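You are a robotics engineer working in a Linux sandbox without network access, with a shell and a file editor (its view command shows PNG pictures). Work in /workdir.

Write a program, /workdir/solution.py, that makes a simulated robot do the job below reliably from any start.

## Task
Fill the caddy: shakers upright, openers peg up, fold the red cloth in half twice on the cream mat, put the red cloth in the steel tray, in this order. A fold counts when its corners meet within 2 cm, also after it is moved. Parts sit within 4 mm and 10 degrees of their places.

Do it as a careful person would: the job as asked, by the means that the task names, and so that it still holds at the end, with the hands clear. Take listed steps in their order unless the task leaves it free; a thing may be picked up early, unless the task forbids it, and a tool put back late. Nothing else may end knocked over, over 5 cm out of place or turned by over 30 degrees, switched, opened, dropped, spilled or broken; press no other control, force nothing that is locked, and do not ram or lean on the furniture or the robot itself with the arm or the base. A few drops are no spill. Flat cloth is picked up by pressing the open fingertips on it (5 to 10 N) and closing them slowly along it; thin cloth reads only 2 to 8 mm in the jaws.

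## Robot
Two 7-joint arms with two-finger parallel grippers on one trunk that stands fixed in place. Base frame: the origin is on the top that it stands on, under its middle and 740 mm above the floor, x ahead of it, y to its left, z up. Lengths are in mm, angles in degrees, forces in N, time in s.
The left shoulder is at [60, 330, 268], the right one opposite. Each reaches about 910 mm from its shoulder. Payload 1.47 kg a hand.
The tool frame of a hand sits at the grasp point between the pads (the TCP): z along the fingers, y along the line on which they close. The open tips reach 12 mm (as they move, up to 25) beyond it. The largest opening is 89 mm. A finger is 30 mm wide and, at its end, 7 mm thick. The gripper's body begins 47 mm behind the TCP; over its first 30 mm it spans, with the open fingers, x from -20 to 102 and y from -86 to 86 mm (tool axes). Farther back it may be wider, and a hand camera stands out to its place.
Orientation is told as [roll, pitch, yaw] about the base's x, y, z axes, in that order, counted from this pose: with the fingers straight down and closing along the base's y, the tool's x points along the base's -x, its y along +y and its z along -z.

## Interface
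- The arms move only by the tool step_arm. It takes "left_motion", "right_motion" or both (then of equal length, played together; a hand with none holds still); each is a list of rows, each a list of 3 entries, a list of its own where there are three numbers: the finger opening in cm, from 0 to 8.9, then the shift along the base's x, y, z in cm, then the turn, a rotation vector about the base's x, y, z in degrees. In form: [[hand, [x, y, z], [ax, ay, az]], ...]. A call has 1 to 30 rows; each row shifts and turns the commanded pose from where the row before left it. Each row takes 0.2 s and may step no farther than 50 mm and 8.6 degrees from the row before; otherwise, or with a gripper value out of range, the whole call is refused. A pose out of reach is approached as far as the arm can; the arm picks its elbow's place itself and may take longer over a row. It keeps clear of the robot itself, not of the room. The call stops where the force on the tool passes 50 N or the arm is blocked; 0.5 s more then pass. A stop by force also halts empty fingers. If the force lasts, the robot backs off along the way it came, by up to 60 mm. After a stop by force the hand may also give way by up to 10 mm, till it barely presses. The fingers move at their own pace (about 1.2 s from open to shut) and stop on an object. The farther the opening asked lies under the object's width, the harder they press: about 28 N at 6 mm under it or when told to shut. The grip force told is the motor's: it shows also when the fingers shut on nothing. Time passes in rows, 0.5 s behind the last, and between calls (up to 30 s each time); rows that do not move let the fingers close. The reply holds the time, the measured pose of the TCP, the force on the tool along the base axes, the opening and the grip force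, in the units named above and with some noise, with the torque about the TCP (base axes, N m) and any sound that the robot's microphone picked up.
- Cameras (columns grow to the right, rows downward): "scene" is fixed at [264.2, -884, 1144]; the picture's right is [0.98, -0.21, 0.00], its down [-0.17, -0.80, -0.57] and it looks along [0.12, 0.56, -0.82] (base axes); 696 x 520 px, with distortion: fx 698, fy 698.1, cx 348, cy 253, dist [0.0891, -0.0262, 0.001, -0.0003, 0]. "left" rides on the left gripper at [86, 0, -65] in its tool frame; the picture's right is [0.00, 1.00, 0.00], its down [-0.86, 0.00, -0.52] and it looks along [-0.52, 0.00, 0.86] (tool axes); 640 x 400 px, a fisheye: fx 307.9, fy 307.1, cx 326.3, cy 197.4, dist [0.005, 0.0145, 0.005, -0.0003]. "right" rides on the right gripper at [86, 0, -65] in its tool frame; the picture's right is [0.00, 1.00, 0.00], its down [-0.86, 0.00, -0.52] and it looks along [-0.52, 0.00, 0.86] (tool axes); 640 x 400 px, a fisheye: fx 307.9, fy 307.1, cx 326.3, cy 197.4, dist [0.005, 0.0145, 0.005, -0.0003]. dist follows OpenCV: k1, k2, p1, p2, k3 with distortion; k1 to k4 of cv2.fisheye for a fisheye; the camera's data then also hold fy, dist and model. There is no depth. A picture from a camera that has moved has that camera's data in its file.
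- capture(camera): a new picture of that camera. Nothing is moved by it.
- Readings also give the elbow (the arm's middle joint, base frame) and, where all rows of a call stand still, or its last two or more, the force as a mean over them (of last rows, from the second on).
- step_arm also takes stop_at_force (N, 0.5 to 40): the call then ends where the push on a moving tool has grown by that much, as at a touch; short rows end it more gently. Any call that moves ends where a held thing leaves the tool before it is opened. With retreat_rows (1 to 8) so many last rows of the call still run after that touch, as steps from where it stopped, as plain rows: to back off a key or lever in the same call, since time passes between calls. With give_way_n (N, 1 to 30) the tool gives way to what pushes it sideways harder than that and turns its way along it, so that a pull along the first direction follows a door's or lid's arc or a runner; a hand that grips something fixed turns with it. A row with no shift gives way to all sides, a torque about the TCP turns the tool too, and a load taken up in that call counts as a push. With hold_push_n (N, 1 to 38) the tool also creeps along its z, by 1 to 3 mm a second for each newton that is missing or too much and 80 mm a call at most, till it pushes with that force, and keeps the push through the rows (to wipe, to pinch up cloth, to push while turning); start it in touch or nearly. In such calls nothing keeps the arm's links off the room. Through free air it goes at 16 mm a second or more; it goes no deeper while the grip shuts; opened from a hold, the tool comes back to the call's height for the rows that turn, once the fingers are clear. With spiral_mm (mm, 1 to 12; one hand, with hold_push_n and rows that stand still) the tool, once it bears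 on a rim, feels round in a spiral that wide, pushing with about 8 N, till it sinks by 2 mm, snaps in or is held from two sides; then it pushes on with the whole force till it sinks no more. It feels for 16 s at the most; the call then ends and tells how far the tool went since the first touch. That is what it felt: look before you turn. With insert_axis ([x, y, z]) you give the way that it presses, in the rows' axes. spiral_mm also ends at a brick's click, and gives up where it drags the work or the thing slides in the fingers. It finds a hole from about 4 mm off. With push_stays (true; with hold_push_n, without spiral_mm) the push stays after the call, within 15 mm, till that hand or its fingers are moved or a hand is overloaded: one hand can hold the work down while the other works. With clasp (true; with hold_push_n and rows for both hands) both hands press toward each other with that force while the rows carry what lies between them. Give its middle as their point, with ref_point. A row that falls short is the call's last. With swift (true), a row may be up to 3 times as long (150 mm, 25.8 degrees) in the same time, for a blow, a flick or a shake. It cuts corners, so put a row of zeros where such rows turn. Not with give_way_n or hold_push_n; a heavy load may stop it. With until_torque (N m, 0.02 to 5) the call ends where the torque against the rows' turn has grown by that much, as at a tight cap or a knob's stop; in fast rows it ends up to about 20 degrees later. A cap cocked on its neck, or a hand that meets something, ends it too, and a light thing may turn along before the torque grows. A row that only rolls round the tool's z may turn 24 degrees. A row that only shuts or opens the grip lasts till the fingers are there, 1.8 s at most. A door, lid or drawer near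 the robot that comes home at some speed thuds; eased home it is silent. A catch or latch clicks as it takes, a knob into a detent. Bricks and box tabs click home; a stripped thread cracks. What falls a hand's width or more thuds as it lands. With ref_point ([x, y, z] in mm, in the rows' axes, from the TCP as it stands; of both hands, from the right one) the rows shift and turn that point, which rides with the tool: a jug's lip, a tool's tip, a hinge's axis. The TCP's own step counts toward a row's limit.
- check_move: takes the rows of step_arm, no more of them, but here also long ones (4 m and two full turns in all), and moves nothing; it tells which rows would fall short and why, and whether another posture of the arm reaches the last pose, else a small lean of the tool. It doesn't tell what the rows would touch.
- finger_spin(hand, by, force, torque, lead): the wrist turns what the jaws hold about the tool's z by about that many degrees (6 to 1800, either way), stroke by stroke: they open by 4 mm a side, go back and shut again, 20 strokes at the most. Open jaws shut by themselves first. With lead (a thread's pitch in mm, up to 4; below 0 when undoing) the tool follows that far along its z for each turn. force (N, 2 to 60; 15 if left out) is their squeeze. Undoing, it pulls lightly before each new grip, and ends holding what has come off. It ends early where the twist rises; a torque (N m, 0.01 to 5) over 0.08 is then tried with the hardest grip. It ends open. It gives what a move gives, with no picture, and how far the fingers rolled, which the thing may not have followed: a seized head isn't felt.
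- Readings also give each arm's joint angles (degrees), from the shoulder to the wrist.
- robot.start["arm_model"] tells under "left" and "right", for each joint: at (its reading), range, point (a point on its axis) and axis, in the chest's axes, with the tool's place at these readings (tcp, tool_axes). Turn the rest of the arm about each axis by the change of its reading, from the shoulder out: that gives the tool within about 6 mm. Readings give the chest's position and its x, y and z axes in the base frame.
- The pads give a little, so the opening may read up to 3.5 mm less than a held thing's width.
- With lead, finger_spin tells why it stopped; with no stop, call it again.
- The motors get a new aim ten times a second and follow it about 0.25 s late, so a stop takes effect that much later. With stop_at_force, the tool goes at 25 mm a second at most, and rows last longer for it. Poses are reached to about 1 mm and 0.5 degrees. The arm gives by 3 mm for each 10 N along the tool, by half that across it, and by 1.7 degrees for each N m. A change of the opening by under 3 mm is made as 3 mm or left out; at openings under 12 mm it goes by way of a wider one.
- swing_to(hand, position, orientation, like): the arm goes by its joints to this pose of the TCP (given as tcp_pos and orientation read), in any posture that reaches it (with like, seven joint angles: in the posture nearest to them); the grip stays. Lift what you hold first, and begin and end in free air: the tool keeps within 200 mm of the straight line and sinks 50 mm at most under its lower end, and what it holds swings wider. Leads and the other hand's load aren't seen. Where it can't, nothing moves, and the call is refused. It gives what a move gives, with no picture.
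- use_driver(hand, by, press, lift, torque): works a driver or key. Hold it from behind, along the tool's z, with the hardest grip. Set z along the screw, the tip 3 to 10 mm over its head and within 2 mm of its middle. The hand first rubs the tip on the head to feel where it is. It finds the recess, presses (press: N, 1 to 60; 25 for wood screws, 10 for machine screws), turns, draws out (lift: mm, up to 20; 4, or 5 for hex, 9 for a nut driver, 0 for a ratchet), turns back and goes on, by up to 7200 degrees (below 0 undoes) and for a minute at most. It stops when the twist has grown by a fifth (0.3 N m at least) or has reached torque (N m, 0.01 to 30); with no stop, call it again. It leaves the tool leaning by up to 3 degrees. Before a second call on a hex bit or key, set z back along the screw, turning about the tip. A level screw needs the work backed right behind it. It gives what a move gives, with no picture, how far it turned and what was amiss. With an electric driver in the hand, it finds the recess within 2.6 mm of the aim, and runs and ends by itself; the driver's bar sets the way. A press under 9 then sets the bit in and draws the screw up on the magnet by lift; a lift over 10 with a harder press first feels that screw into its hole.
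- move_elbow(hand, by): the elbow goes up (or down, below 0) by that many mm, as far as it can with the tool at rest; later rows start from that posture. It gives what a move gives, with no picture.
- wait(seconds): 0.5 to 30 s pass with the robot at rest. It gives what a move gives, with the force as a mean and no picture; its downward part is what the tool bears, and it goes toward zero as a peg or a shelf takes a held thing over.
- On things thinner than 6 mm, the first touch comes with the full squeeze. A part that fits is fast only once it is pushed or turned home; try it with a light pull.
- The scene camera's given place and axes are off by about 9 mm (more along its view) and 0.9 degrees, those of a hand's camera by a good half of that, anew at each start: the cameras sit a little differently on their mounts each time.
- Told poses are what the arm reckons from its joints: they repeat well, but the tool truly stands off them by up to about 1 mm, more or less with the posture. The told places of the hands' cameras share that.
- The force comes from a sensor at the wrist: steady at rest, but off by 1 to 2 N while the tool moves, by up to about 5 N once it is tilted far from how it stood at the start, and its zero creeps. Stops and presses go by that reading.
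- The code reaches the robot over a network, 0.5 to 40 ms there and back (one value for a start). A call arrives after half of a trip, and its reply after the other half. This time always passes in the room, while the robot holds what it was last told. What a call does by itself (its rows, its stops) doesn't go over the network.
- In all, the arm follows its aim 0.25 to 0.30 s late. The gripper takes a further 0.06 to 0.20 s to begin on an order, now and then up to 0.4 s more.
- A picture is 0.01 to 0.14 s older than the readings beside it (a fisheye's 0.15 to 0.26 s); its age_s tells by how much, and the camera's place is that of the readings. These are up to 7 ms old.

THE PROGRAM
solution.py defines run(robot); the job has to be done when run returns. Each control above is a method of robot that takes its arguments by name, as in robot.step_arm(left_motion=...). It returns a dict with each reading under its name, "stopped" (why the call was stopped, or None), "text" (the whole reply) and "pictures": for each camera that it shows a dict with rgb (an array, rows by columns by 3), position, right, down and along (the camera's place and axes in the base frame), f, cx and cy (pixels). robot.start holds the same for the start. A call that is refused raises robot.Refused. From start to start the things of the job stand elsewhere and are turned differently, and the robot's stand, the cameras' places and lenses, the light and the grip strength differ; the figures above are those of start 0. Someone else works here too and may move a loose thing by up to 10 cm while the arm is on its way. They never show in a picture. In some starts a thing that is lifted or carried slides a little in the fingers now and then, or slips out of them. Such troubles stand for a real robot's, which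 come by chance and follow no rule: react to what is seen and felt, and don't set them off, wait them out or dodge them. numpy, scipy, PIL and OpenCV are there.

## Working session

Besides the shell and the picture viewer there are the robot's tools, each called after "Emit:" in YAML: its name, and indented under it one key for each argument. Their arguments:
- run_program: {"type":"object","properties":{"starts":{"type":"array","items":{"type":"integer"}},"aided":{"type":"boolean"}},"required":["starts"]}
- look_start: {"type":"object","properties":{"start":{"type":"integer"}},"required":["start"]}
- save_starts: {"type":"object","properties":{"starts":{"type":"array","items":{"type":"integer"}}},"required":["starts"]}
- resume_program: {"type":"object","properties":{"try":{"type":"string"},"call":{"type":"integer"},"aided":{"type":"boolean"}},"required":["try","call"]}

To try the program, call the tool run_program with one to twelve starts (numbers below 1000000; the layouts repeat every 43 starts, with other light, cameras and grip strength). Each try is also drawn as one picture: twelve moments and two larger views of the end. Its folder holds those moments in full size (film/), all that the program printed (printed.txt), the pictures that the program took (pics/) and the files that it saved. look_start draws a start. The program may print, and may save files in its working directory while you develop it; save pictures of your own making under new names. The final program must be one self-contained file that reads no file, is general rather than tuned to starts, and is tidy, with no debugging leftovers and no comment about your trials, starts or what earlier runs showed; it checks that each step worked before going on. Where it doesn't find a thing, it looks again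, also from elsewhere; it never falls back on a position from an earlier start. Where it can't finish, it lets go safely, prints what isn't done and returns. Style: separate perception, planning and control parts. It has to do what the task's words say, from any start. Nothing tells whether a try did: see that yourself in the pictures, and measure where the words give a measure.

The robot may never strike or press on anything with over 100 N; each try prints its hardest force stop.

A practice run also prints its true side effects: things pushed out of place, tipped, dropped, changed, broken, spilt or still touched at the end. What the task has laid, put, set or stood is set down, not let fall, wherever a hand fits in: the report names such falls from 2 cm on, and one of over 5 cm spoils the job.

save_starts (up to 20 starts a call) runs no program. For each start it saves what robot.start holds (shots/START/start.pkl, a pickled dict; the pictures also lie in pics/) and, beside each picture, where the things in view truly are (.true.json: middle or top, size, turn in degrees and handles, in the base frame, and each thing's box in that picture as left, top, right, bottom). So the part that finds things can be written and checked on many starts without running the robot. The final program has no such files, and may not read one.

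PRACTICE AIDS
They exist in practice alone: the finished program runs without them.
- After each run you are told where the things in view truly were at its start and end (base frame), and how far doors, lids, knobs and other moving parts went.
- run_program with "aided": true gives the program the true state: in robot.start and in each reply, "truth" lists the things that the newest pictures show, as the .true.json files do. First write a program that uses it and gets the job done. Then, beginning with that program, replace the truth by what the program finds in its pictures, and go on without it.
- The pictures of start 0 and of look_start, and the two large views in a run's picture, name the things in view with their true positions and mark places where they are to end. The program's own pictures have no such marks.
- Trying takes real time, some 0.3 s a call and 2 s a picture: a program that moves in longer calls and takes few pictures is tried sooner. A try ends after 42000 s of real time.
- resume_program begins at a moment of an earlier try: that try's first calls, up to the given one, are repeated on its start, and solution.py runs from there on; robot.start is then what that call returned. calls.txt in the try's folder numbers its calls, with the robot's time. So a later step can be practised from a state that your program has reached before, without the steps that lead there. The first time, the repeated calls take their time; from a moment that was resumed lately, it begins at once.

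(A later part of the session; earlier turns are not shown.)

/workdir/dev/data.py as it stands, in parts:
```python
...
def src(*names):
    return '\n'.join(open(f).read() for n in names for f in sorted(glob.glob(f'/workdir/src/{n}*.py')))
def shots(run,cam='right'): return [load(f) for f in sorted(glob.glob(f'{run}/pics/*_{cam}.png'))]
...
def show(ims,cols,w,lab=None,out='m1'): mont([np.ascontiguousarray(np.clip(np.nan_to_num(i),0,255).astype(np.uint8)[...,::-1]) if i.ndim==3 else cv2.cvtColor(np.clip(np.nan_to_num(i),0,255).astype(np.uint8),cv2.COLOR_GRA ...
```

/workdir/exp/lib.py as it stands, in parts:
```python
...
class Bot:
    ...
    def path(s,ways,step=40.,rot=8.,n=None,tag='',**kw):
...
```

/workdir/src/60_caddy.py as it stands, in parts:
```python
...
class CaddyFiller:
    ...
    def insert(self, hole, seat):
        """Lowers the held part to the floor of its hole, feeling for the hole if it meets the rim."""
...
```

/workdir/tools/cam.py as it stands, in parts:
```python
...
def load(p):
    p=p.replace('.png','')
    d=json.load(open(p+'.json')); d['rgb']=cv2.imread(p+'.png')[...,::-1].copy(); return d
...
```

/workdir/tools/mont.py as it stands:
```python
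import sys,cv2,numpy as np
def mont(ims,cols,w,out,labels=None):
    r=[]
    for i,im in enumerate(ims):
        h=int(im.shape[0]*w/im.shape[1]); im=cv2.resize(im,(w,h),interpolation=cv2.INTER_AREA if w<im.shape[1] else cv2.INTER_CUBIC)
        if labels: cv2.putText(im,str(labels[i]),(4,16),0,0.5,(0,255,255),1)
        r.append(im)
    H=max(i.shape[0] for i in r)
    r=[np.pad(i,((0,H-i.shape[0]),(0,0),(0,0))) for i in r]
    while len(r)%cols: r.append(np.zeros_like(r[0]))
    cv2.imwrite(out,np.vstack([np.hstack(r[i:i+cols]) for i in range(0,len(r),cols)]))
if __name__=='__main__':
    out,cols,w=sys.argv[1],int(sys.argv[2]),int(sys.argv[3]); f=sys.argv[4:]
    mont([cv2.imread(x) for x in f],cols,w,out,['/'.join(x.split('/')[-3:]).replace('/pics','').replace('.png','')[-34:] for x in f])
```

```bash
cd /workdir; cat src/40_rig.py src/50_scout.py src/60_caddy.py; cat dev/r1.py dev/spy.py dev/build.sh
```

```text
# ---------------------------------------------------------------- control: the arms

SIDES = ("left", "right")


class Rig:
    """The two arms. A path is a list of poses; `paths` holds one of equal length for each hand."""

    def __init__(self, robot):
        self.robot = robot
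        self.state = robot.start
        self.arms = {side: Arm(robot.start, side) for side in SIDES}
        self.opening = {side: min(self.width(side), WIDEST) for side in SIDES}

    def joints(self, side):
        return np.array(self.state[f"{side}_joint angles"], float)

    def width(self, side):
        return self.state[f"{side}_width"]

    def pose(self, side):
        roll, tilt, yaw = self.state[f"{side}_orientation"]
        pose = Pose(np.array(self.state[f"{side}_tcp_pos"], float), yaw, tilt, roll)
        return self.arms[side].wound(pose, self.joints(side))

    def _call(self, control, **arguments):
        try:
            self.state = getattr(self.robot, control)(**arguments)
        except self.robot.Refused as refusal:
            raise Failure(f"a move was refused: {refusal}") from refusal
        return self.state["stopped"]

    def _row(self, side, start=None, goal=None):
        if start is None:
            return [self.opening[side] / 10, [0.0] * 3, [0.0] * 3]
        return [self.opening[side] / 10, ((goal.point - start.point) / 10).tolist(), start.turn_to(goal).tolist()]

    def _rows(self, paths, step):
        rows, poses = {side: [] for side in paths}, {side: self.pose(side) for side in paths}
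        for goals in zip(*paths.values()):
            goals = {side: replace(goal, yaw=poses[side].yaw + wrap(goal.yaw - poses[side].yaw))
                     for side, goal in zip(paths, goals)}
            count = max(row_count(poses[side], goal, np.linalg.norm(goal.point - poses[side].point) / step, 8.5)
                        for side, goal in goals.items())
            for side, goal in goals.items():
                between = [poses[side].towards(goal, k / count) for k in range(count + 1)]
                rows[side] += [self._row(side, *pair) for pair in zip(between, between[1:])]
            poses = goals
        return rows

    def _play(self, rows, **options):
        """Plays rows, 30 a call; tells why they were stopped, if they were."""
        for first in range(0, len(next(iter(rows.values()))), 30):
            motions = {f"{side}_motion": rows[side][first:first + 30] for side in rows}
            if stopped := self._call("step_arm", **motions, **options):
                return stopped
        return None

    def move(self, paths, opening=None, step=49.0, still=0):
        """Moves through the free air and checks that the hands got there."""
        if opening is not None:
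            self.opening.update(dict.fromkeys(paths, opening))
        rows = self._rows(paths, step)
        if stopped := self._play({side: rows[side] + [self._row(side)] * still for side in rows}):
            raise Failure(f"a move was stopped: {stopped}")
        for side, path in paths.items():
            pose = self.pose(side)
            if np.linalg.norm(pose.point - path[-1].point) > 12 or np.linalg.norm(pose.turn_to(path[-1])) > 5:
                raise Failure(f"the {side} hand fell short of its goal")

    def rise(self, side, height):
        pose = self.pose(side)
        if pose.point[2] < height - 5:
            self.move({side: [pose.at_height(height)]}, step=35.0)

    def feel(self, side, path, force, step=5.0):
        """Moves slowly until the hand meets something; tells whether it did."""
        return self._play(self._rows({side: path}, step), stop_at_force=force) is not None

    def press(self, sides, force, rows, then_open_to=None, **options):
        """Presses along the fingers for some rows, and keeps pressing while the fingers move."""
        motions = {side: [self._row(side)] * rows for side in sides}
        if then_open_to is not None:
            self.opening.update(dict.fromkeys(sides, then_open_to))
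            motions = {side: [*motions[side], self._row(side)] for side in sides}
        return self._play(motions, hold_push_n=force, **options)

    def grip(self, sides, opening):
        self.opening.update(dict.fromkeys(sides, opening))
        self._play({side: [self._row(side)] for side in sides})

    def settle(self, side, posture):
        """Brings the arm into a posture while the tool stays where it is."""
        if abs(self.joints(side) - posture).max() > 10:
            if stopped := self._call("swing_to", hand=side, position=self.state[f"{side}_tcp_pos"],
                                     orientation=self.state[f"{side}_orientation"], like=posture.tolist()):
                raise Failure(f"a move was stopped: {stopped}")

    def travel(self, side, room, goal, posture, opening=None):
        """Goes round everything in the room to a pose, and ends there in the given posture."""
        arm = self.arms[side]
        way = plan_travel(arm, room, self.pose(side), self.joints(side), goal, max(self.opening[side], opening or 0))
        if way is None:
            raise Failure(f"the {side} hand has no clear way")
        while len(arm.follow(self.joints(side), way)) < len(way) > 4:
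            self.settle(side, arm.postures([self.pose(side)])[0][0])
            self.move({side: way[:4]})
            way = way[4:]
        self.move({side: way}, opening, still=1)
        self.settle(side, posture)


# ---------------------------------------------------------------- control: looking

PARK = Pose(np.array([280.0, 290.0, 330.0]), 300.0)          # of the left hand
# The place of the right hand's camera and the hand's yaw for the first views of the table.
OVERVIEWS = (((350.0, -250.0, 420.0), 180.0), ((300.0, -250.0, 400.0), 90.0))
# What it looks at when these do not show everything.
SEARCH_TARGETS = ((450, -330, 0), (200, -230, 0), (300, -480, 0), (420, -30, 0), (200, 50, 0), (550, -180, 0))


class Scout:
    """Looks with the right hand's camera and keeps `room` up to date."""

    def __init__(self, rig):
        self.rig = rig
        self.arm = rig.arms["right"]
        self.room = Room()
        self.mount = np.zeros(6)
        self.table = None

    def shoot(self):
        return self.rig.robot.capture(camera="right")["pictures"]["right"]

    def look(self):
        return Picture(self.shoot(), self.mount, self.table)

    def look_at(self, target, distance, slant=0.0, yaws=range(0, 360, 15)):
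        """A picture of the target from the best pose that the hand can get to."""
        start, joints = self.rig.pose("right"), self.rig.joints("right")
        for pose, posture in plan_looks(self.arm, self.room, target, distance, slant, yaws)[:12]:
            if plan_travel(self.arm, self.room, start, joints, pose, self.rig.opening["right"]) is not None:
                self.rig.travel("right", self.room, pose, posture)
                return self.look()
        raise Failure("there is no place to look from")

    def park_left(self):
        start = self.rig.pose("left")
        raised = start.at_height(max(start.point[2], PARK.point[2]))
        self.rig.move({"left": [raised, replace(raised, point=PARK.point), *straight(replace(raised, point=PARK.point), PARK)]})

    def overviews(self):
        shots = []
        for place, yaw in OVERVIEWS:
            pose = Pose(np.zeros(3), yaw, CAMERA_LEAN).carrying(CAMERA, np.array(place))
            (posture,), _ = self.arm.postures([pose])
            self.rig.travel("right", self.room, self.arm.wound(pose, posture), posture)
            shots.append(self.shoot())
        return shots

    def search(self, pictures, find, what):
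        """What find(pictures) gives, with pictures from elsewhere added until it gives something."""
        for target in SEARCH_TARGETS:
            if (found := find(pictures)) is not None:
                return found
            try:
                pictures.append(self.look_at(np.array(target, float), 380.0))
            except Failure as failure:
                print(f"A look was left out: {failure}")
        if (found := find(pictures)) is None:
            raise Failure(f"{what} was not found")
        return found

    def survey(self):
        """Finds the mat, calibrates the camera on the cloth and then finds everything else."""
        self.park_left()
        shots = self.overviews()
        self.table = table_colour(shots)
        pictures = [Picture(shot, self.mount, self.table) for shot in shots]
        self.find_surroundings(pictures)
        middle = self.room.mat.middle
        azimuth = bearing(middle - self.arm.shoulder)
        for distance, turn in ((240.0, 60), (380.0, 150), (240.0, 240)):
            pictures.append(self.look_at(middle, distance, yaws=azimuth + turn + np.array([0, -15, 15, -30, 30])))
        self.mount = calibrate_mount([picture.shot for picture in pictures[-3:]], self.table, middle)
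        pictures = [Picture(picture.shot, self.mount, self.table) for picture in pictures]
        self.find_surroundings(pictures)
        self.find_parts(pictures)

    def find_surroundings(self, pictures):
        room = self.room
        room.mat = self.search(pictures, lambda seen: find_sheet(seen, ["cream", "cloth"], MAT_SIZE, MAT_TOP), "the mat")
        room.wall = find_wall(pictures, room.mat)
        room.tray = self.search(pictures, lambda seen: find_sheet(seen, ["steel"], TRAY_SIZE, TRAY_RIM - 2), "the tray")

    def find_parts(self, pictures):
        """Finds the caddy and the parts that are not in it yet."""
        room = self.room
        room.caddy = self.search(pictures, lambda seen: find_caddy(seen, room.filled), "the caddy")
        wanted = [kind for hole, (kind, _, _) in enumerate(HOLES) if hole not in room.filled]
        loose = []
        for kind in dict.fromkeys(wanted):
            def enough(seen):
                parts = [room.rested(part) for _, part in find_parts(seen, kind) if room.may_lie(part)]
                return parts[:wanted.count(kind)] if len(parts) >= wanted.count(kind) else None

            loose += self.search(pictures, enough, f"the {kind.name}")
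        room.loose = tuple(loose)

    def check_caddy(self):
        """Looks into the caddy and notes which of its holes are filled."""
        room = self.room
        picture = self.look_at(room.caddy.middle, 270.0, yaws=room.caddy.angle + np.arange(0, 360, 30))
        caddy, share = fit_caddy([picture], room.caddy, room.filled)
        room.caddy = caddy if share > 0.5 else find_caddy([picture], room.filled) or room.caddy
        room.filled = filled_holes(picture, room.caddy)
        print("  check", round(share, 2), sorted(room.filled))
        return picture

    def find_parts_anew(self):
        pictures = [Picture(shot, self.mount, self.table) for shot in self.overviews()]
        self.room.caddy = self.search(pictures, lambda seen: find_caddy(seen, self.room.filled), "the caddy")
        self.find_parts([*pictures, self.check_caddy()])


# ---------------------------------------------------------------- control: filling the caddy

RIGHT = ("right",)
DEPTH = CADDY_TOP - CADDY_FLOOR


class CaddyFiller:
    """Puts the shakers and then the openers into their holes with the right hand."""

    def __init__(self, rig, scout):
        self.rig, self.scout, self.room, self.arm = rig, scout, scout.room, rig.arms["right"]
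        self.load = None        # the held part, in the tool frame

    def fill(self):
        for attempt in range(10):
            try:
                if attempt:
                    self.rig.rise("right", HOVER)
                    self.scout.find_parts_anew()
                while len(self.room.filled) < len(HOLES):
                    self.move_part(min(set(range(len(HOLES))) - self.room.filled, key=self.turn_of))
                self.scout.check_caddy()
                if len(self.room.filled) == len(HOLES):
                    return
                print("! A part is not in its hole: looking for it.")
            except Failure as failure:
                print(f"! Looking again, because {failure}.")
        raise Failure("not every part got into its hole")

    def turn_of(self, hole):
        goal = seated(self.room.caddy, hole)
        return goal.kind is OPENER, np.linalg.norm(goal.foot - self.arm.shoulder)

    def move_part(self, hole):
        part, goal, transfer = self.approach(hole)
        self.take(part, transfer.grip)
        try:
            if goal.in_caddy:
                self.insert(hole, transfer.seat)
                self.room.filled |= {hole}
            else:
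                self.set_down(transfer.seat.carrying(self.load.foot, goal.foot))
                self.room.loose += (goal,)
        except Failure:
            if self.holds():
                self.put_back(transfer.grip)
            raise
        finally:
            self.release()

    def choose(self, hole):
        """The part for a hole, where it goes next and how."""
        goal = seated(self.room.caddy, hole)
        parts = [part for part in self.room.loose if part.kind is goal.kind]
        for part in parts:
            if (transfer := plan_transfer(self.arm, self.room, part, goal)) is not None:
                return part, goal, transfer
        for part in parts:
            if (shunt := plan_shunt(self.arm, self.room, part, goal)) is not None:
                return part, *shunt
        raise Failure(f"the hand cannot get at the {goal.kind.name}")

    def approach(self, hole):
        """Brings the open hand over the part and measures it from there."""
        for _ in range(3):
            part, goal, transfer = self.choose(hole)
            self.rig.travel("right", self.room, transfer.grip.at_height(HOVER), transfer.joints, transfer.opening)
            seen = self.measure(part)
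            print("  seen", part.kind.name, part.foot.round(1), seen and (seen.foot.round(1), round(float(bearing(seen.axis) - bearing(part.axis)), 1)))
            if seen is None:
                break
            self.room.loose = (*self.room.without(part).loose, seen)
            turn = wrap(bearing(seen.axis) - bearing(part.axis))
            if np.linalg.norm(seen.middle - part.middle) < 8 and abs(turn) < 12:
                grip = grip_on(seen, transfer.grip.yaw + turn, transfer.grip.tilt)
                return seen, goal, replace(transfer, grip=grip)
        raise Failure(f"the {HOLES[hole][0].name} is not where it was")

    def measure(self, part):
        """Measures a part from here and, if a glare spoils that, from beside here."""
        hover = self.rig.pose("right")
        asides = [hover.moved(heading(hover.yaw + turn) * 60) for turn in (0, 90, -90, 180)]
        seen = measure_part(self.scout.look(), part)
        for pose in [pose for pose in asides if passable(self.arm, self.room, self.rig.joints("right"), straight(
                hover, pose), self.rig.opening["right"], 10.0) is not None][:2]:
            if seen is None:
                self.rig.move({"right": [pose]}, still=1)
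                seen = measure_part(self.scout.look(), part)
        return seen

    def holds(self):
        return self.load is not None and -4.5 < self.rig.width("right") - 2 * self.load.kind.radius < 2.5

    def take(self, part, grip):
        rig = self.rig
        rig.move({"right": [grip.at_height(HOVER), grip.moved(UP * (45 if part.upright else 25))]})
        if rig.feel("right", [grip, grip], 9.0):
            raise Failure(f"the fingers met something on the way to the {part.kind.name}")
        rig.grip(RIGHT, 2 * part.kind.radius - 8)
        self.load = part.held_in(rig.pose("right"))
        if not self.holds():
            self.release()
            raise Failure(f"the {part.kind.name} is not between the fingers")
        self.room.loose = self.room.without(part).loose

    def carry(self, plan_way, seat):
        way = plan_way(self.arm, self.room, self.load, self.rig.pose("right"), self.rig.joints("right"), seat)
        if way is None:
            raise Failure(f"there is no clear way for the {self.load.kind.name}")
        self.rig.move({"right": way}, still=2)
        if not self.holds():
            raise Failure(f"the {self.load.kind.name} slipped out of the fingers")

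    def sight(self, hole, seat):
        """Carries the part to where its hole is in view, and tells the seat as measured from there."""
        room = self.room
        for _ in range(3):
            seat = seat.carrying(self.load.foot, seated(room.caddy, hole).foot)
            self.carry(plan_sighting, seat)
            pictures, held = [self.scout.look()], [self.load.carried_by(self.rig.pose("right"))]
            caddy, share = fit_caddy(pictures, room.caddy, room.filled, held)
            print("  caddy", caddy.middle.round(1), round(caddy.angle, 1), "share", round(share, 2), "shift", (seated(caddy, hole).foot - seated(room.caddy, hole).foot).round(1))
            if share > 0.55:
                room.caddy = caddy
                return seat.carrying(self.load.foot, seated(caddy, hole).foot)
            if (caddy := find_caddy(pictures, room.filled, held)) is None:
                break
            seat, room.caddy = replace(seat, yaw=seat.yaw + wrap(caddy.angle - room.caddy.angle)), caddy
        raise Failure("the caddy is not where it was")

    def insert(self, hole, seat):
        """Lowers the held part to the floor of its hole, feeling for the hole if it meets the rim."""
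        rig = self.rig
        seat = self.sight(hole, seat)
        self.carry(plan_lowering, seat)
        heights = [*np.arange(DEPTH + 8, DEPTH - 4, -2.5), *np.arange(DEPTH - 7, 3, -4.0), *np.arange(3, -6, -2.0)]
        rig.feel("right", [seat.moved(UP * height) for height in heights], 4.0)
        if self.holds() and rig.pose("right").point[2] > seat.point[2] + DEPTH / 2:
            print("! rim", hole, (rig.pose("right").point - seat.point).round(1))
            rig.press(RIGHT, 8.0, 2, spiral_mm=4.0, insert_axis=[0.0, 0.0, -1.0])
        print("  inserted", hole, (rig.pose("right").point - seat.point).round(1))
        if not self.holds() or rig.pose("right").point[2] > seat.point[2] + DEPTH / 2:
            raise Failure(f"the {self.load.kind.name} does not go into its hole")

    def set_down(self, seat):
        self.carry(plan_lowering, seat)
        self.rig.feel("right", [seat.moved(UP * 10), seat.moved(-UP * 3)], 4.0, step=3.0)

    def put_back(self, grip):
        """Sets the held part down where it was, or else right under the hand."""
        try:
            self.set_down(grip)
        except Failure:
            self.rig.feel("right", [self.rig.pose("right").at_height(20.0)], 4.0)

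    def release(self):
        """Lets go and draws the fingers back and up."""
        width, self.load = 2 * self.load.kind.radius, None
        pose = self.rig.pose("right").moved(UP * 1.0)
        self.rig.move({"right": [pose]})
        self.rig.grip(RIGHT, max(width, self.rig.width("right")) + 9)
        self.rig.move({"right": [pose.moved(-pose.axes[:, 2] * 25)]}, step=25.0)
        self.rig.rise("right", HOVER)


def run(robot):
    rig = Rig(robot); scout = Scout(rig)
    scout.survey()
    print(scout.room, scout.mount.round(2))
    pickle.dump((scout.mount, scout.table), open('mount.pkl','wb'))
    CaddyFiller(rig, scout).fill()
    print('Done caddy', rig.state['time'])


import sys, time, pickle, traceback
class Spy:
    """Development only: logs every call and keeps the truth away from the program."""
    def __init__(s, robot):
        s._r=robot; s.start=robot.start; s.Refused=robot.Refused; s.n=0; s.truth=robot.start.get('truth') or []; s.log=[]; s.last=robot.start
    def __getattr__(s, name):
        f=getattr(s._r,name)
        def call(**kw):
            t=time.time(); s.n+=1
            opts={k:(np.round(v,2).tolist() if isinstance(v,(list,float)) else v) for k,v in kw.items() if not k.endswith('_motion')}
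            try: r=f(**kw)
            except s.Refused as e:
                print(f'#{s.n} {name} REFUSED {e}'); raise
            s.log.append((s.n,name,kw,{k:v for k,v in r.items() if k!='pictures'}))
            if name=='capture':
                s.truth=r.get('truth') or s.truth; print(f'#{s.n} capture {kw["camera"]}')
                for t in r.get('truth') or []:
                    if t['name']=='red cloth' and SHOW_CLOTH: print('   CLOTH',np.array(t['own_corners']).astype(int).tolist(),'top',t['top_z'])
            elif name=='check_move': print(f'#{s.n} check', {k:v for k,v in r.items() if k not in('pictures','truth')})
            else:
                s.last=r; hs=[h for h in('left','right') if h+'_motion' in kw or kw.get('hand')==h] or ['right']
                rows=len(kw.get(hs[0]+'_motion',[])); note=[l for l in r['text'].split('\n') if l and not l.startswith(('left_','right_','time','chest','left joints','right joints','stopped'))]
                print(f"#{s.n} [{r['time']:.1f}] {name}{rows or ''} {opts or ''} "+' | '.join(f"{h[0]} p{r[h+'_tcp_pos']} o{r[h+'_orientation']} F{r[h+'_wrist_force']} w{r[h+'_width']} g{r[h+'_finger_force']} j{np.round(r[h+'_joint angles']).astype(int).tolist()}" for h in hs)+f" ({time.time()-t:.0f}s)"+(f" STOP {r['stopped'][:75]}" if r['stopped'] else '')+(f" NOTE {note}" if note else ''))
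            return r
        return call
SHOW_CLOTH=False
_run=run
def run(robot):
    global SPY
    out=sys.stdout; sys.stdout=open('out.txt','w',buffering=1); SPY=Spy(robot)
    try: _run(SPY)
    except BaseException: traceback.print_exc(file=sys.stdout); print("!! "+traceback.format_exc().strip().split("\n")[-1])
    finally:
        pickle.dump(SPY.log,open('log.pkl','wb')); sys.stdout.close(); sys.stdout=out
        print(''.join(l for l in open('out.txt') if l.startswith(('Done','Not done','!')))[:500])
#!/bin/bash
# build.sh run-file : dev build
cd /workdir; cat $(ls src/*.py | grep -v 90_) "$@" dev/spy.py > solution.py; python3 -c "import ast;ast.parse(open('solution.py').read())"
```

```bash
cd /workdir; cat tools/v.sh tools/tr.py dev/data.py; ls runs/012_start23; grep -n "held thing" runs/012_start*/out.txt | cut -c1-260
```

```text
#!/bin/bash
# v.sh run from to [width]
sed 's/ j\[[^]]*\]//; s/ ([0-9]*s)//; s/step_arm/s/; s/swing_to {.*}/swing/; s/stop_at_force/saf/; s/stopped in row/row/; s/(right hand): //' runs/$1/out.txt | awk -v a=$2 -v b=$3 '/^#/{n=substr($1,2)+0} n>=a&&n<=b' | cut -c1-${4:-170}
import sys,pickle,numpy as np
run=sys.argv[1]; a,b=int(sys.argv[2]),int(sys.argv[3]); names=sys.argv[4:]
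for n,name,kw,r in pickle.load(open(run+'/log.pkl','rb')):
    if a<=n<=b:
        if name=='capture': print(n,[(t['name'][:9],t.get('centre'),t.get('yaw'),t.get('tilt')) for t in r.get('truth') or [] if any(x in t['name'] for x in names)])
        elif 'stop_at_force' in kw or 'hold_push_n' in kw: print('   ',n,r['right_tcp_pos'],r['right_wrist_force'],r['right_moment'])
import sys,glob,json,pickle,numpy as np,cv2,re,ast
sys.path.insert(0,'/workdir/tools'); from cam import load; from mont import mont
def src(*names):
    return '\n'.join(open(f).read() for n in names for f in sorted(glob.glob(f'/workdir/src/{n}*.py')))
def shots(run,cam='right'): return [load(f) for f in sorted(glob.glob(f'{run}/pics/*_{cam}.png'))]
def truth(run):
    T={}
    for n,name,kw,r in pickle.load(open(run+'/log.pkl','rb')):
        for t in r.get('truth') or []:
            k=t['name']
            if k=='peg opener':
                k=[q for q in('opener1','opener2') if q not in T or np.hypot(*(np.array(T[q]['centre'])-t['centre'])[:2])<20]
                if not k: continue
                k=k[0]
            T.setdefault(k,t)
    return T
def show(ims,cols,w,lab=None,out='m1'): mont([np.ascontiguousarray(np.clip(np.nan_to_num(i),0,255).astype(np.uint8)[...,::-1]) if i.ndim==3 else cv2.cvtColor(np.clip(np.nan_to_num(i),0,255).astype(np.uint8),cv2.COLOR_GRAY2BGR) for i in ims],cols,w,f'/workdir/view/{out}.png',lab or ['']*len(ims))
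calls.txt
film
film.png
log.pkl
mount.pkl
out.txt
pics
printed.txt
solution.py
runs/012_start10/out.txt:73:#62 [131.1] step_arm25  r p[404.8, -292.4, 105.2] o[0.0, -24.5, -130.5] F[-0.1, 0.1, 0.7] w11.5 g0.0 j[7, 3, 8, 134, -16, 64, -25] (3s) STOP stopped in row 4 (right hand): the held thing left the tool; the commanded 
runs/012_start10/out.txt:78:! Looking again, because a move was stopped: stopped in row 4 (right hand): the held thing left the tool; the commanded pose is now the measured one.
runs/012_start10/out.txt:114:#96 [211.1] step_arm26  r p[540.4, -217.6, 159.4] o[-0.2, -20.1, -124.3] F[-0.5, 0.3, 0.1] w11.5 g0.0 j[18, 21, 0, 100, -12, 76, -32] (8s) STOP stopped in row 8 (right hand): the held thing left the tool; the commanded  NOTE ['hear
runs/012_start10/out.txt:118:! Looking again, because a move was stopped: stopped in row 8 (right hand): the held thing left the tool; the commanded pose is now the measured one.
runs/012_start20/out.txt:25:#23 [66.2] step_arm13  r p[290.8, -336.4, 161.3] o[-0.1, -11.9, -180.0] F[-0.2, 0.0, 0.0] w27.7 g0.0 j[-1, -34, -1, 157, -1, 69, -1] (6s) STOP stopped in row 5 (right hand): the held thing left the tool; the commanded 
runs/012_start20/out.txt:29:! Looking again, because a move was stopped: stopped in row 5 (right hand): the held thing left the tool; the commanded pose is now the measured one.
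runs/012_start22/out.txt:56:#48 [108.3] step_arm11  r p[315.5, -320.8, 159.8] o[0.0, -11.8, 179.7] F[-0.1, 0.3, 0.7] w26.7 g0.1 j[4, -28, -3, 154, -1, 67, 3] (5s) STOP stopped in row 5 (right hand): the held thing left the tool; the commanded 
runs/012_start22/out.txt:60:! Looking again, because a move was stopped: stopped in row 5 (right hand): the held thing left the tool; the commanded pose is now the measured one.
runs/012_start4/out.txt:25:#23 [65.9] step_arm11  r p[399.4, -343.0, 161.9] o[-0.2, 0.0, 169.4] F[-0.9, 0.4, 0.1] w28.3 g0.1 j[-1, -20, -1, 149, 0, 52, 9] (6s) STOP stopped in row 5 (right hand): the held thing left the tool; the commanded 
runs/012_start4/out.txt:29:! Looking again, because a move was stopped: stopped in row 5 (right hand): the held thing left the tool; the commanded pose is now the measured one.
runs/012_start4/out.txt:46:#41 [104.3] step_arm10  r p[396.1, -351.0, 161.3] o[0.1, -0.1, 169.1] F[-0.3, 0.4, -0.1] w27.9 g0.0 j[-1, -21, -2, 149, -1, 52, 8] (6s) STOP stopped in row 5 (right hand): the held thing left the tool; the commanded 
runs/012_start4/out.txt:50:! Looking again, because a move was stopped: stopped in row 5 (right hand): the held thing left the tool; the commanded pose is now the measured one.
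runs/012_start4/out.txt:99:#85 [181.9] step_arm14  r p[329.8, -361.3, 159.4] o[0.0, -21.9, -179.6] F[0.0, 0.6, -0.1] w37.2 g0.0 j[-1, -15, -4, 143, -3, 74, -4] (5s) STOP stopped in row 6 (right hand): the held thing left the tool; the commanded 
runs/012_start4/out.txt:103:! Looking again, because a move was stopped: stopped in row 6 (right hand): the held thing left the tool; the commanded pose is now the measured one.
```

```bash
cd /workdir; tools/v.sh 012_start23 14 40 200; ls runs/012_start23/film | head -20
```

```text
#14 capture right
#15 [36.4] s8  r p[279.6, -24.7, 158.0] o[0.1, 16.2, -90.7] F[-0.2, -0.3, 0.2] w88.8 g0.0
#16 [37.6] swing r p[279.5, -24.9, 158.0] o[0.0, 16.2, -90.8] F[-0.1, -0.2, -0.2] w88.8 g0.0
#17 capture right
Room(mat=Placed(middle=array([280.15794604,  40.96812155,   4.        ]), angle=np.float64(45.68508855861464)), wall=Placed(middle=array([537.24330669, 304.27614904,   0.        ]), angle=np.float64(4
#18 [58.4] s13  r p[442.0, -178.1, 165.5] o[0.3, -11.9, -160.0] F[-0.2, 0.1, 0.2] w70.1 g0.1
#19 capture right
  seen spice shaker [ 440.  -178.5    0. ] (array([ 442.2, -179.7,    0. ]), 0.0)
#20 [59.9] s3  r p[444.6, -178.0, 107.1] o[0.0, -12.2, -159.9] F[0.4, 0.6, 0.3] w70.1 g0.0
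#21 [62.4] s10 {'saf': 9.0} r p[442.7, -180.0, 61.1] o[-0.4, -11.9, -159.8] F[0.2, -0.1, 0.2] w70.4 g0.6
#22 [64.0] s1  r p[443.9, -179.0, 62.9] o[-0.3, -11.7, -159.8] F[0.2, 0.9, 3.0] w38.4 g0.0
#23 [64.7] s1  r p[442.9, -179.4, 63.9] o[-0.3, -11.8, -159.8] F[0.0, 0.5, 2.6] w38.4 g0.0
#24 [65.8] s1  r p[443.0, -179.3, 63.3] o[-0.3, -11.9, -159.8] F[-0.1, -0.3, 1.1] w55.2 g0.0
#25 [66.7] s2  r p[448.8, -177.5, 87.3] o[-0.3, -11.8, -159.8] F[-0.1, -0.2, -0.1] w55.2 g0.0
#26 [67.8] s3  r p[448.4, -177.6, 165.5] o[-0.3, -11.7, -159.8] F[0.0, 0.0, 0.2] w55.2 g0.0
! Looking again, because the spice shaker is not between the fingers.
#27 [70.2] s9  r p[310.4, -250.3, 318.9] o[-0.3, 31.0, 179.5] F[-0.2, 0.0, 0.0] w55.2 g0.0
#28 capture right
#29 [73.9] s15  r p[300.0, -209.7, 300.3] o[0.2, 30.9, 90.4] F[0.1, 0.0, -0.4] w55.2 g0.1
#30 [75.8] swing r p[299.8, -209.7, 300.3] o[0.1, 31.1, 90.4] F[0.0, 0.2, 0.2] w55.2 g0.1
#31 capture right
#32 [79.6] s9  r p[351.1, -392.1, 201.3] o[0.0, 30.8, 55.5] F[-0.2, 0.3, 0.2] w55.2 g0.1
#33 [80.7] swing r p[351.1, -391.9, 201.2] o[0.0, 30.8, 55.6] F[0.1, 0.3, -0.3] w55.2 g0.0
#34 capture right
  check 0.85 []
! Looking again, because the hand cannot get at the spice shaker.
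#35 [115.0] s19  r p[308.9, -249.8, 319.3] o[0.1, 30.9, 180.0] F[-0.3, -0.2, 0.1] w55.2 g0.1
#36 [116.1] swing r p[308.9, -249.8, 318.9] o[0.2, 30.9, 180.0] F[0.0, -0.3, -0.2] w55.2 g0.1
#37 capture right
#38 [119.8] s15  r p[300.3, -209.5, 300.0] o[-0.1, 31.2, 90.1] F[-0.1, -0.3, -0.1] w55.2 g0.2
#39 [121.5] swing r p[300.1, -209.7, 299.9] o[0.1, 31.2, 90.2] F[0.0, 0.2, 0.2] w55.2 g0.0
#40 capture right
00_0s.png
01_16s.png
02_34s.png
03_64s.png
04_76s.png
05_122s.png
06_151s.png
07_178s.png
08_230s.png
09_258s.png
10_348s.png
11_400s.png
```

```bash
cd /workdir; python3 tools/tr.py runs/012_start23 14 34 spice; ls runs/012_start23/pics | head -30; python3 tools/mont.py view/m1.png 2 640 runs/012_start23/film/02_34s.png runs/012_start23/film/03_64s.png runs/012_start23/film/04_76s.png $(ls runs/012_start23/pics/*_right.png | sed -n 7p)
```

```text
14 [('spice sha', [440.0, -181.0, 37.0], -36.0, 0)]
17 [('spice sha', [440.0, -181.0, 37.0], -36.0, 0)]
19 [('spice sha', [440.0, -181.0, 37.0], -36.0, 0)]
    21 [442.7, -180.0, 61.1] [0.2, -0.1, 0.2] [0.01, 0.03, -0.01]
28 [('spice sha', [437.0, -251.0, 23.0], -5.0, 90)]
31 [('spice sha', [437.0, -251.0, 23.0], -5.0, 90)]
34 [('spice sha', [437.0, -251.0, 23.0], -5.0, 90)]
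000_left.json
000_left.png
000_right.json
000_right.png
000_scene.json
000_scene.png
007_right.json
007_right.png
011_right.json
011_right.png
015_right.json
015_right.png
019_right.json
019_right.png
022_right.json
022_right.png
025_right.json
025_right.png
036_right.json
036_right.png
040_right.json
040_right.png
043_right.json
043_right.png
047_right.json
047_right.png
051_right.json
051_right.png
055_right.json
055_right.png
```

View /workdir/view/m1.png

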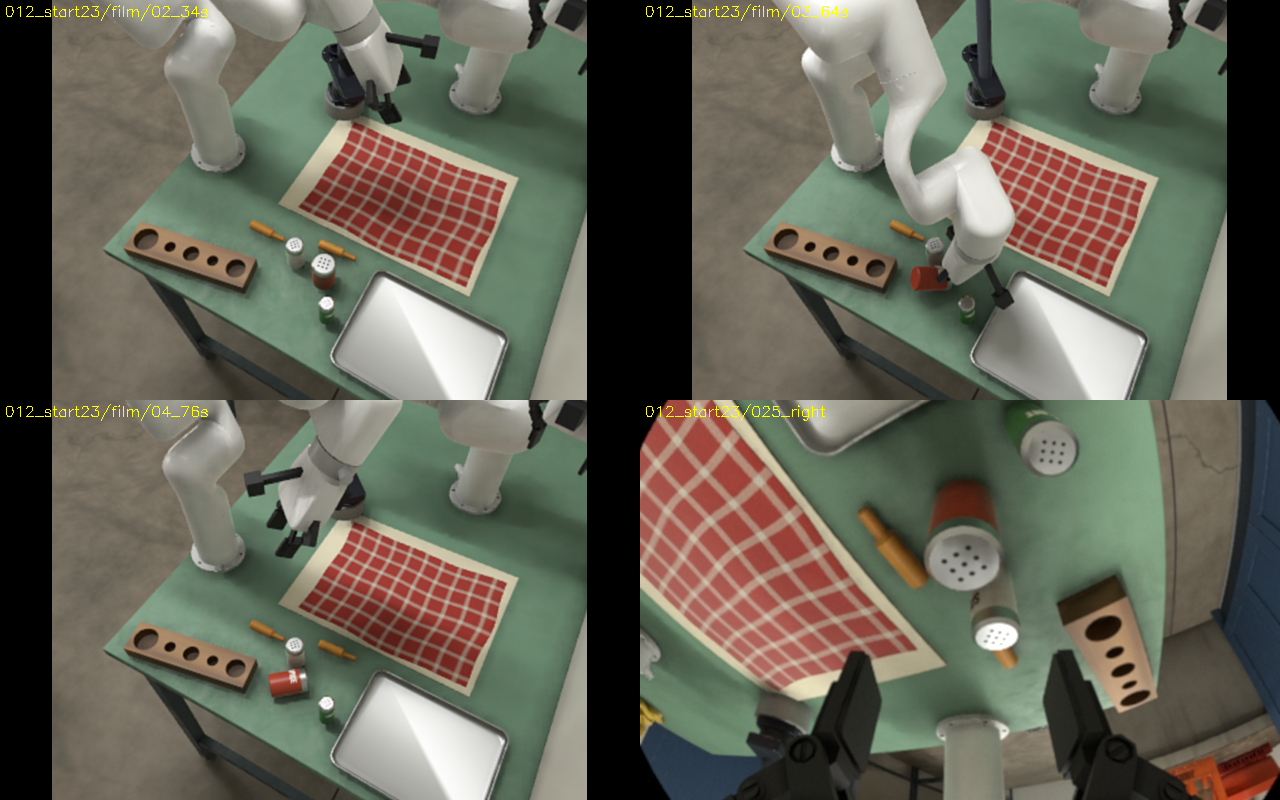

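```bash
cd /workdir; cat > tools/moved.py <<'E'
import sys,pickle,glob,numpy as np
for run in sys.argv[1:]:
    try: L=pickle.load(open(run+'/log.pkl','rb'))
    except Exception: continue
    last={}; pos=None; t=0; lastn={}
    for n,name,kw,r in L:
        if name!='capture':
            pos=r.get('right_tcp_pos',pos); t=r.get('time',t); continue
        cur={}
        for q in r.get('truth') or []:
            if 'centre' in q: cur.setdefault(q['name'],[]).append((np.array(q['centre']),q.get('tilt'),q.get('yaw')))
        for k,v in cur.items():
            if k in('peg opener',) or 'cloth' in k: continue
            c=v[0]
            if k in last and np.linalg.norm(c[0]-last[k][0])>8 and c[0][2]<41 and last[k][0][2]<41:
                print(run[5:],k,'calls',lastn[k],n,last[k][0],last[k][1],'->',c[0],c[1],'tcp',pos,t)
            last[k]=c; lastn[k]=n
E
python3 tools/moved.py runs/0*_start* | cut -c1-200 | head -50
```

```text
Traceback (most recent call last):
  File "/workdir/tools/moved.py", line 6, in <module>
    for n,name,kw,r in L:
        ^^^^^^^^^^^
ValueError: not enough values to unpack (expected 4, got 2)
```

```bash
cd /workdir; ls runs | tr '\n' ' '; python3 tools/moved.py runs/009_start* runs/01*_start* | cut -c1-200 | head -60
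```

```text
002_start1 005_start0 006_start3 007_start3 007_start33 007_start8 008_start3 008_start33 008_start42 008_start8 009_start0 009_start1 009_start11 009_start15 009_start16 009_start3 009_start30 009_start31 009_start32 009_start33 009_start42 009_start8 010_start43 010_start47 010_start49 010_start57 010_start59 010_start61 010_start62 010_start64 010_start65 010_start66 010_start75 010_start79 011_start0 011_start20 011_start4 011_start5 012_start10 012_start14 012_start20 012_start22 012_start23 012_start29 012_start30 012_start31 012_start34 012_start4 012_start41 012_start5 Traceback (most recent call last):
  File "/workdir/tools/moved.py", line 6, in <module>
    for n,name,kw,r in L:
        ^^^^^^^^^^^
ValueError: not enough values to unpack (expected 4, got 2)
```

```bash
cd /workdir; python3 tools/moved.py runs/011_start* runs/012_start* | cut -c1-200 | head -60; grep -h "seen" runs/011*/out.txt runs/012*/out.txt | grep None | head -20
```

```text
012_start20 salt shaker calls 19 29 [ 270. -331.   37.] 0 -> [ 221. -355.   18.] 90 tcp [309.8, -250.6, 319.5] 72.5
012_start23 spice shaker calls 19 28 [ 440. -181.   37.] 0 -> [ 437. -251.   23.] 90 tcp [310.4, -250.3, 318.9] 70.2
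012_start30 stall caddy calls 77 86 [ 347. -317.   16.] 0 -> [ 348. -337.   16.] 0 tcp [364.2, -282.4, 201.5] 188.7
012_start4 spice shaker calls 81 91 [ 288. -362.   37.] 0 -> [ 314. -424.   23.] 90 tcp [311.3, -250.5, 319.5] 188.3
  seen spice shaker [ 784.2 -569.     0. ] None
  seen spice shaker [ 777.1 -570.6    0. ] None
  seen spice shaker [ 785.3 -568.5    0. ] None
  seen spice shaker [ 784.6 -570.5    0. ] None
  seen spice shaker [ 784.9 -570.4    0. ] None
  seen spice shaker [ 783.6 -574.     0. ] None
  seen spice shaker [ 378.  -290.3    0. ] None
  seen spice shaker [ 378.4 -290.5    0. ] None
  seen spice shaker [ 378.  -290.3    0. ] None
  seen spice shaker [ 378.  -290.2    0. ] None
  seen spice shaker [ 378.1 -290.5    0. ] None
  seen spice shaker [ 378.3 -290.3    0. ] None
  seen spice shaker [ 378.2 -290.5    0. ] None
  seen salt shaker [ 246.1 -334.5    0. ] None
  seen salt shaker [ 247.5 -333.9    0. ] None
  seen salt shaker [ 248.1 -333.9    0. ] None
  seen salt shaker [ 247.2 -333.8    0. ] None
  seen salt shaker [ 247.3 -333.8    0. ] None
  seen salt shaker [ 247.  -333.3    0. ] None
  seen salt shaker [ 246.9 -334.1    0. ] None
```

```bash
cd /workdir; cat tools/cam.py | head -30; cat /tmp/t1.py; for s in 4 20; do grep -n "seen\|^!" runs/012_start$s/out.txt | cut -c1-150 | head -24; done
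```

```text
import numpy as np, cv2, json
def load(p):
    p=p.replace('.png','')
    d=json.load(open(p+'.json')); d['rgb']=cv2.imread(p+'.png')[...,::-1].copy(); return d
def project(c,P):
    P=np.asarray(P,float); A=np.array([c['right'],c['down'],c['along']]); q=(P-np.array(c['position']))@A.T
    x,y,z=q[...,0],q[...,1],q[...,2]; k=c['dist']
    if c['model']=='fisheye':
        r=np.hypot(x,y)+1e-9; t=np.arctan2(r,z); t2=t*t; d=t*(1+t2*(k[0]+t2*(k[1]+t2*(k[2]+t2*k[3]))))/r; u,v=x*d,y*d
    else:
        z=np.maximum(z,1e-3); x,y=x/z,y/z; r2=np.minimum(x*x+y*y,2); s=1+r2*(k[0]+r2*(k[1]+r2*k[4]))
        u=x*s+2*k[2]*x*y+k[3]*(r2+2*x*x); v=y*s+k[2]*(r2+2*y*y)+2*k[3]*x*y
    return np.stack([u*c['f']+c['cx'],v*c['fy']+c['cy']],-1)
def rect(c,x0,x1,y0,y1,z,res):
    X,Y=np.meshgrid(np.arange(x0,x1,res),np.arange(y1,y0,-res)); uv=project(c,np.stack([X,Y,np.full_like(X,z,dtype=float)],-1)).astype(np.float32)
    return cv2.remap(c['rgb'],uv[...,0],uv[...,1],cv2.INTER_LINEAR)
import sys,time; sys.path.insert(0,'/workdir/dev')
from data import *
exec(src('0','2','3'))
def world(s):
    T={}
    for c in('scene','right','left'):
        for t in json.load(open(f'/workdir/shots/{s}/pics/000_{c}.true.json'))['things']: T[(t['name'],tuple(t.get('centre',t.get('top'))))]=t
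    room=Room(); loose=[]
    for (n,c),t in T.items():
        c=np.array(c)
        if n=='cream mat': room.mat=Placed(c,t['yaw']+90); room.wall=Placed(room.mat.at(365),t['yaw']+90)
        if n=='tray': room.tray=Placed(c,t['yaw'])
        if n=='stall caddy': room.caddy=Placed(level(c,32),t['yaw'])
        for k in(SALT,MINT,SPICE):
            if n==k.name: loose.append(Part(k,level(c,0),UP))
        if n=='peg opener': a=heading(t['yaw']+90); loose.append(Part(OPENER,level(c,10)-41*a,a))
    room.loose=tuple(loose); return room
if __name__=='__main__':
  for s in map(int,sys.argv[1:]):
    d=pickle.load(open(f'/workdir/shots/{s}/start.pkl','rb')); arm=Arm(d,'right'); room=world(s); o=f'{s}:'; t0=time.time()
    for group in((0,2,4),(1,3)):
        for h in sorted(group,key=lambda h:np.linalg.norm(seated(room.caddy,h).foot-arm.shoulder)):
            c=[p for p in room.loose if p.kind is HOLES[h][0]]
            if not c: o+=' missing'; continue
            for p in c:
                t=plan_transfer(arm,room,p,seated(room.caddy,h))
                if t: break
            sh=''
            if not t:
                r=plan_shunt(arm,room,p,seated(room.caddy,h))
                if r: t=r[1]; sh=f'SHUNT{r[0].middle.round()}'
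            o+=f' {p.kind.name[:4]}'+(f'[{sh}t{t.grip.tilt:.0f} y{t.grip.yaw:.0f}>{t.seat.yaw:.0f} s{t.joints[2]:.0f} d{wrap(t.seat.yaw-room.caddy.angle)%180:.0f}]' if t else '[NONE]')
            room=replace(room.without(p),filled=room.filled|{h})
    print(o,round(time.time()-t0,1))
21:  seen salt shaker [ 401.1 -335.     0. ] (array([ 402.8, -334.9,    0. ]), 0.0)
29:! Looking again, because a move was stopped: stopped in row 5 (right hand): the held thing left the tool; the commanded pose is now the measured on
42:  seen salt shaker [ 404.4 -334.2    0. ] (array([ 403.3, -334. ,    0. ]), 0.0)
50:! Looking again, because a move was stopped: stopped in row 5 (right hand): the held thing left the tool; the commanded pose is now the measured on
63:  seen salt shaker [ 403.6 -333.4    0. ] (array([ 403.3, -333.4,    0. ]), 0.0)
79:  seen mint shaker [ 524.1 -206.7    0. ] (array([ 525.5, -204.5,    0. ]), 0.0)
95:  seen spice shaker [ 291.6 -362.4    0. ] (array([ 289.2, -361.7,    0. ]), 0.0)
103:! Looking again, because a move was stopped: stopped in row 6 (right hand): the held thing left the tool; the commanded pose is now the measured o
121:  seen spice shaker [ 173.7 -137.2    4. ] None
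122:! Looking again, because the spice shaker is not where it was.
139:  seen spice shaker [ 321.7 -427.3    0. ] None
140:! Looking again, because the spice shaker is not where it was.
158:  seen spice shaker [ 322.4 -426.6    0. ] None
159:! Looking again, because the spice shaker is not where it was.
177:  seen spice shaker [ 322.1 -426.9    0. ] None
178:! Looking again, because the spice shaker is not where it was.
196:  seen spice shaker [ 322.4 -426.6    0. ] None
197:! Looking again, because the spice shaker is not where it was.
215:  seen spice shaker [ 322.1 -426.7    0. ] None
216:! Looking again, because the spice shaker is not where it was.
234:  seen spice shaker [ 322.5 -426.9    0. ] None
235:! Looking again, because the spice shaker is not where it was.
246:!! <run_path>.Failure: not every part got into its hole
21:  seen salt shaker [ 272.6 -330.4    0. ] (array([ 272. , -330.8,    0. ]), 0.0)
29:! Looking again, because a move was stopped: stopped in row 5 (right hand): the held thing left the tool; the commanded pose is now the measured on
46:  seen salt shaker [ 246.1 -334.5    0. ] None
47:! Looking again, because the salt shaker is not where it was.
64:  seen salt shaker [ 247.5 -333.9    0. ] None
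65:! Looking again, because the salt shaker is not where it was.
82:  seen salt shaker [ 248.1 -333.9    0. ] None
83:! Looking again, because the salt shaker is not where it was.
100:  seen salt shaker [ 247.2 -333.8    0. ] None
101:! Looking again, because the salt shaker is not where it was.
118:  seen salt shaker [ 247.3 -333.8    0. ] None
119:! Looking again, because the salt shaker is not where it was.
136:  seen salt shaker [ 247.  -333.3    0. ] None
137:! Looking again, because the salt shaker is not where it was.
154:  seen salt shaker [ 246.9 -334.1    0. ] None
155:! Looking again, because the salt shaker is not where it was.
172:  seen salt shaker [ 248.6 -333.7    0. ] None
173:! Looking again, because the salt shaker is not where it was.
190:  seen salt shaker [ 246.9 -333.5    0. ] None
191:! Looking again, because the salt shaker is not where it was.
202:!! <run_path>.Failure: not every part got into its hole
```

```bash
cd /workdir; cat > /tmp/t2.py <<'E'
import sys,time; sys.path.insert(0,'/workdir/dev')
from data import *
exec(src('0','2','3'))
def caps(run):
    """(call number, shot, truth) of each capture"""
    L=[(n,r) for n,name,kw,r in pickle.load(open(run+'/log.pkl','rb')) if name=='capture']
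    S=shots(run)[1:]
    return {n:(s,r.get('truth') or []) for (n,r),s in zip(L,S)}
if __name__=='__main__':
  ims=[];lab=[]
  for run,first in(('runs/012_start4',91),('runs/012_start20',29),('runs/012_start23',28)):
    C=caps(run); ks=[k for k in C if k>=first][:8]; print(run,ks)
    for k in (ks[0],ks[1],ks[2],ks[3] if '20' in run else ks[-1]):
        ims.append(C[k][0]['rgb']); lab.append(f'{run[-2:]} {k}')
  show(ims,4,400,lab)
E
python3 /tmp/t2.py
```

```text
runs/012_start4 [91, 94, 97, 100, 102, 104, 106, 109]
runs/012_start20 [29, 32, 35, 37, 39, 41, 44, 47]
runs/012_start23 [28, 31, 34, 37, 40, 43, 46, 48]
```

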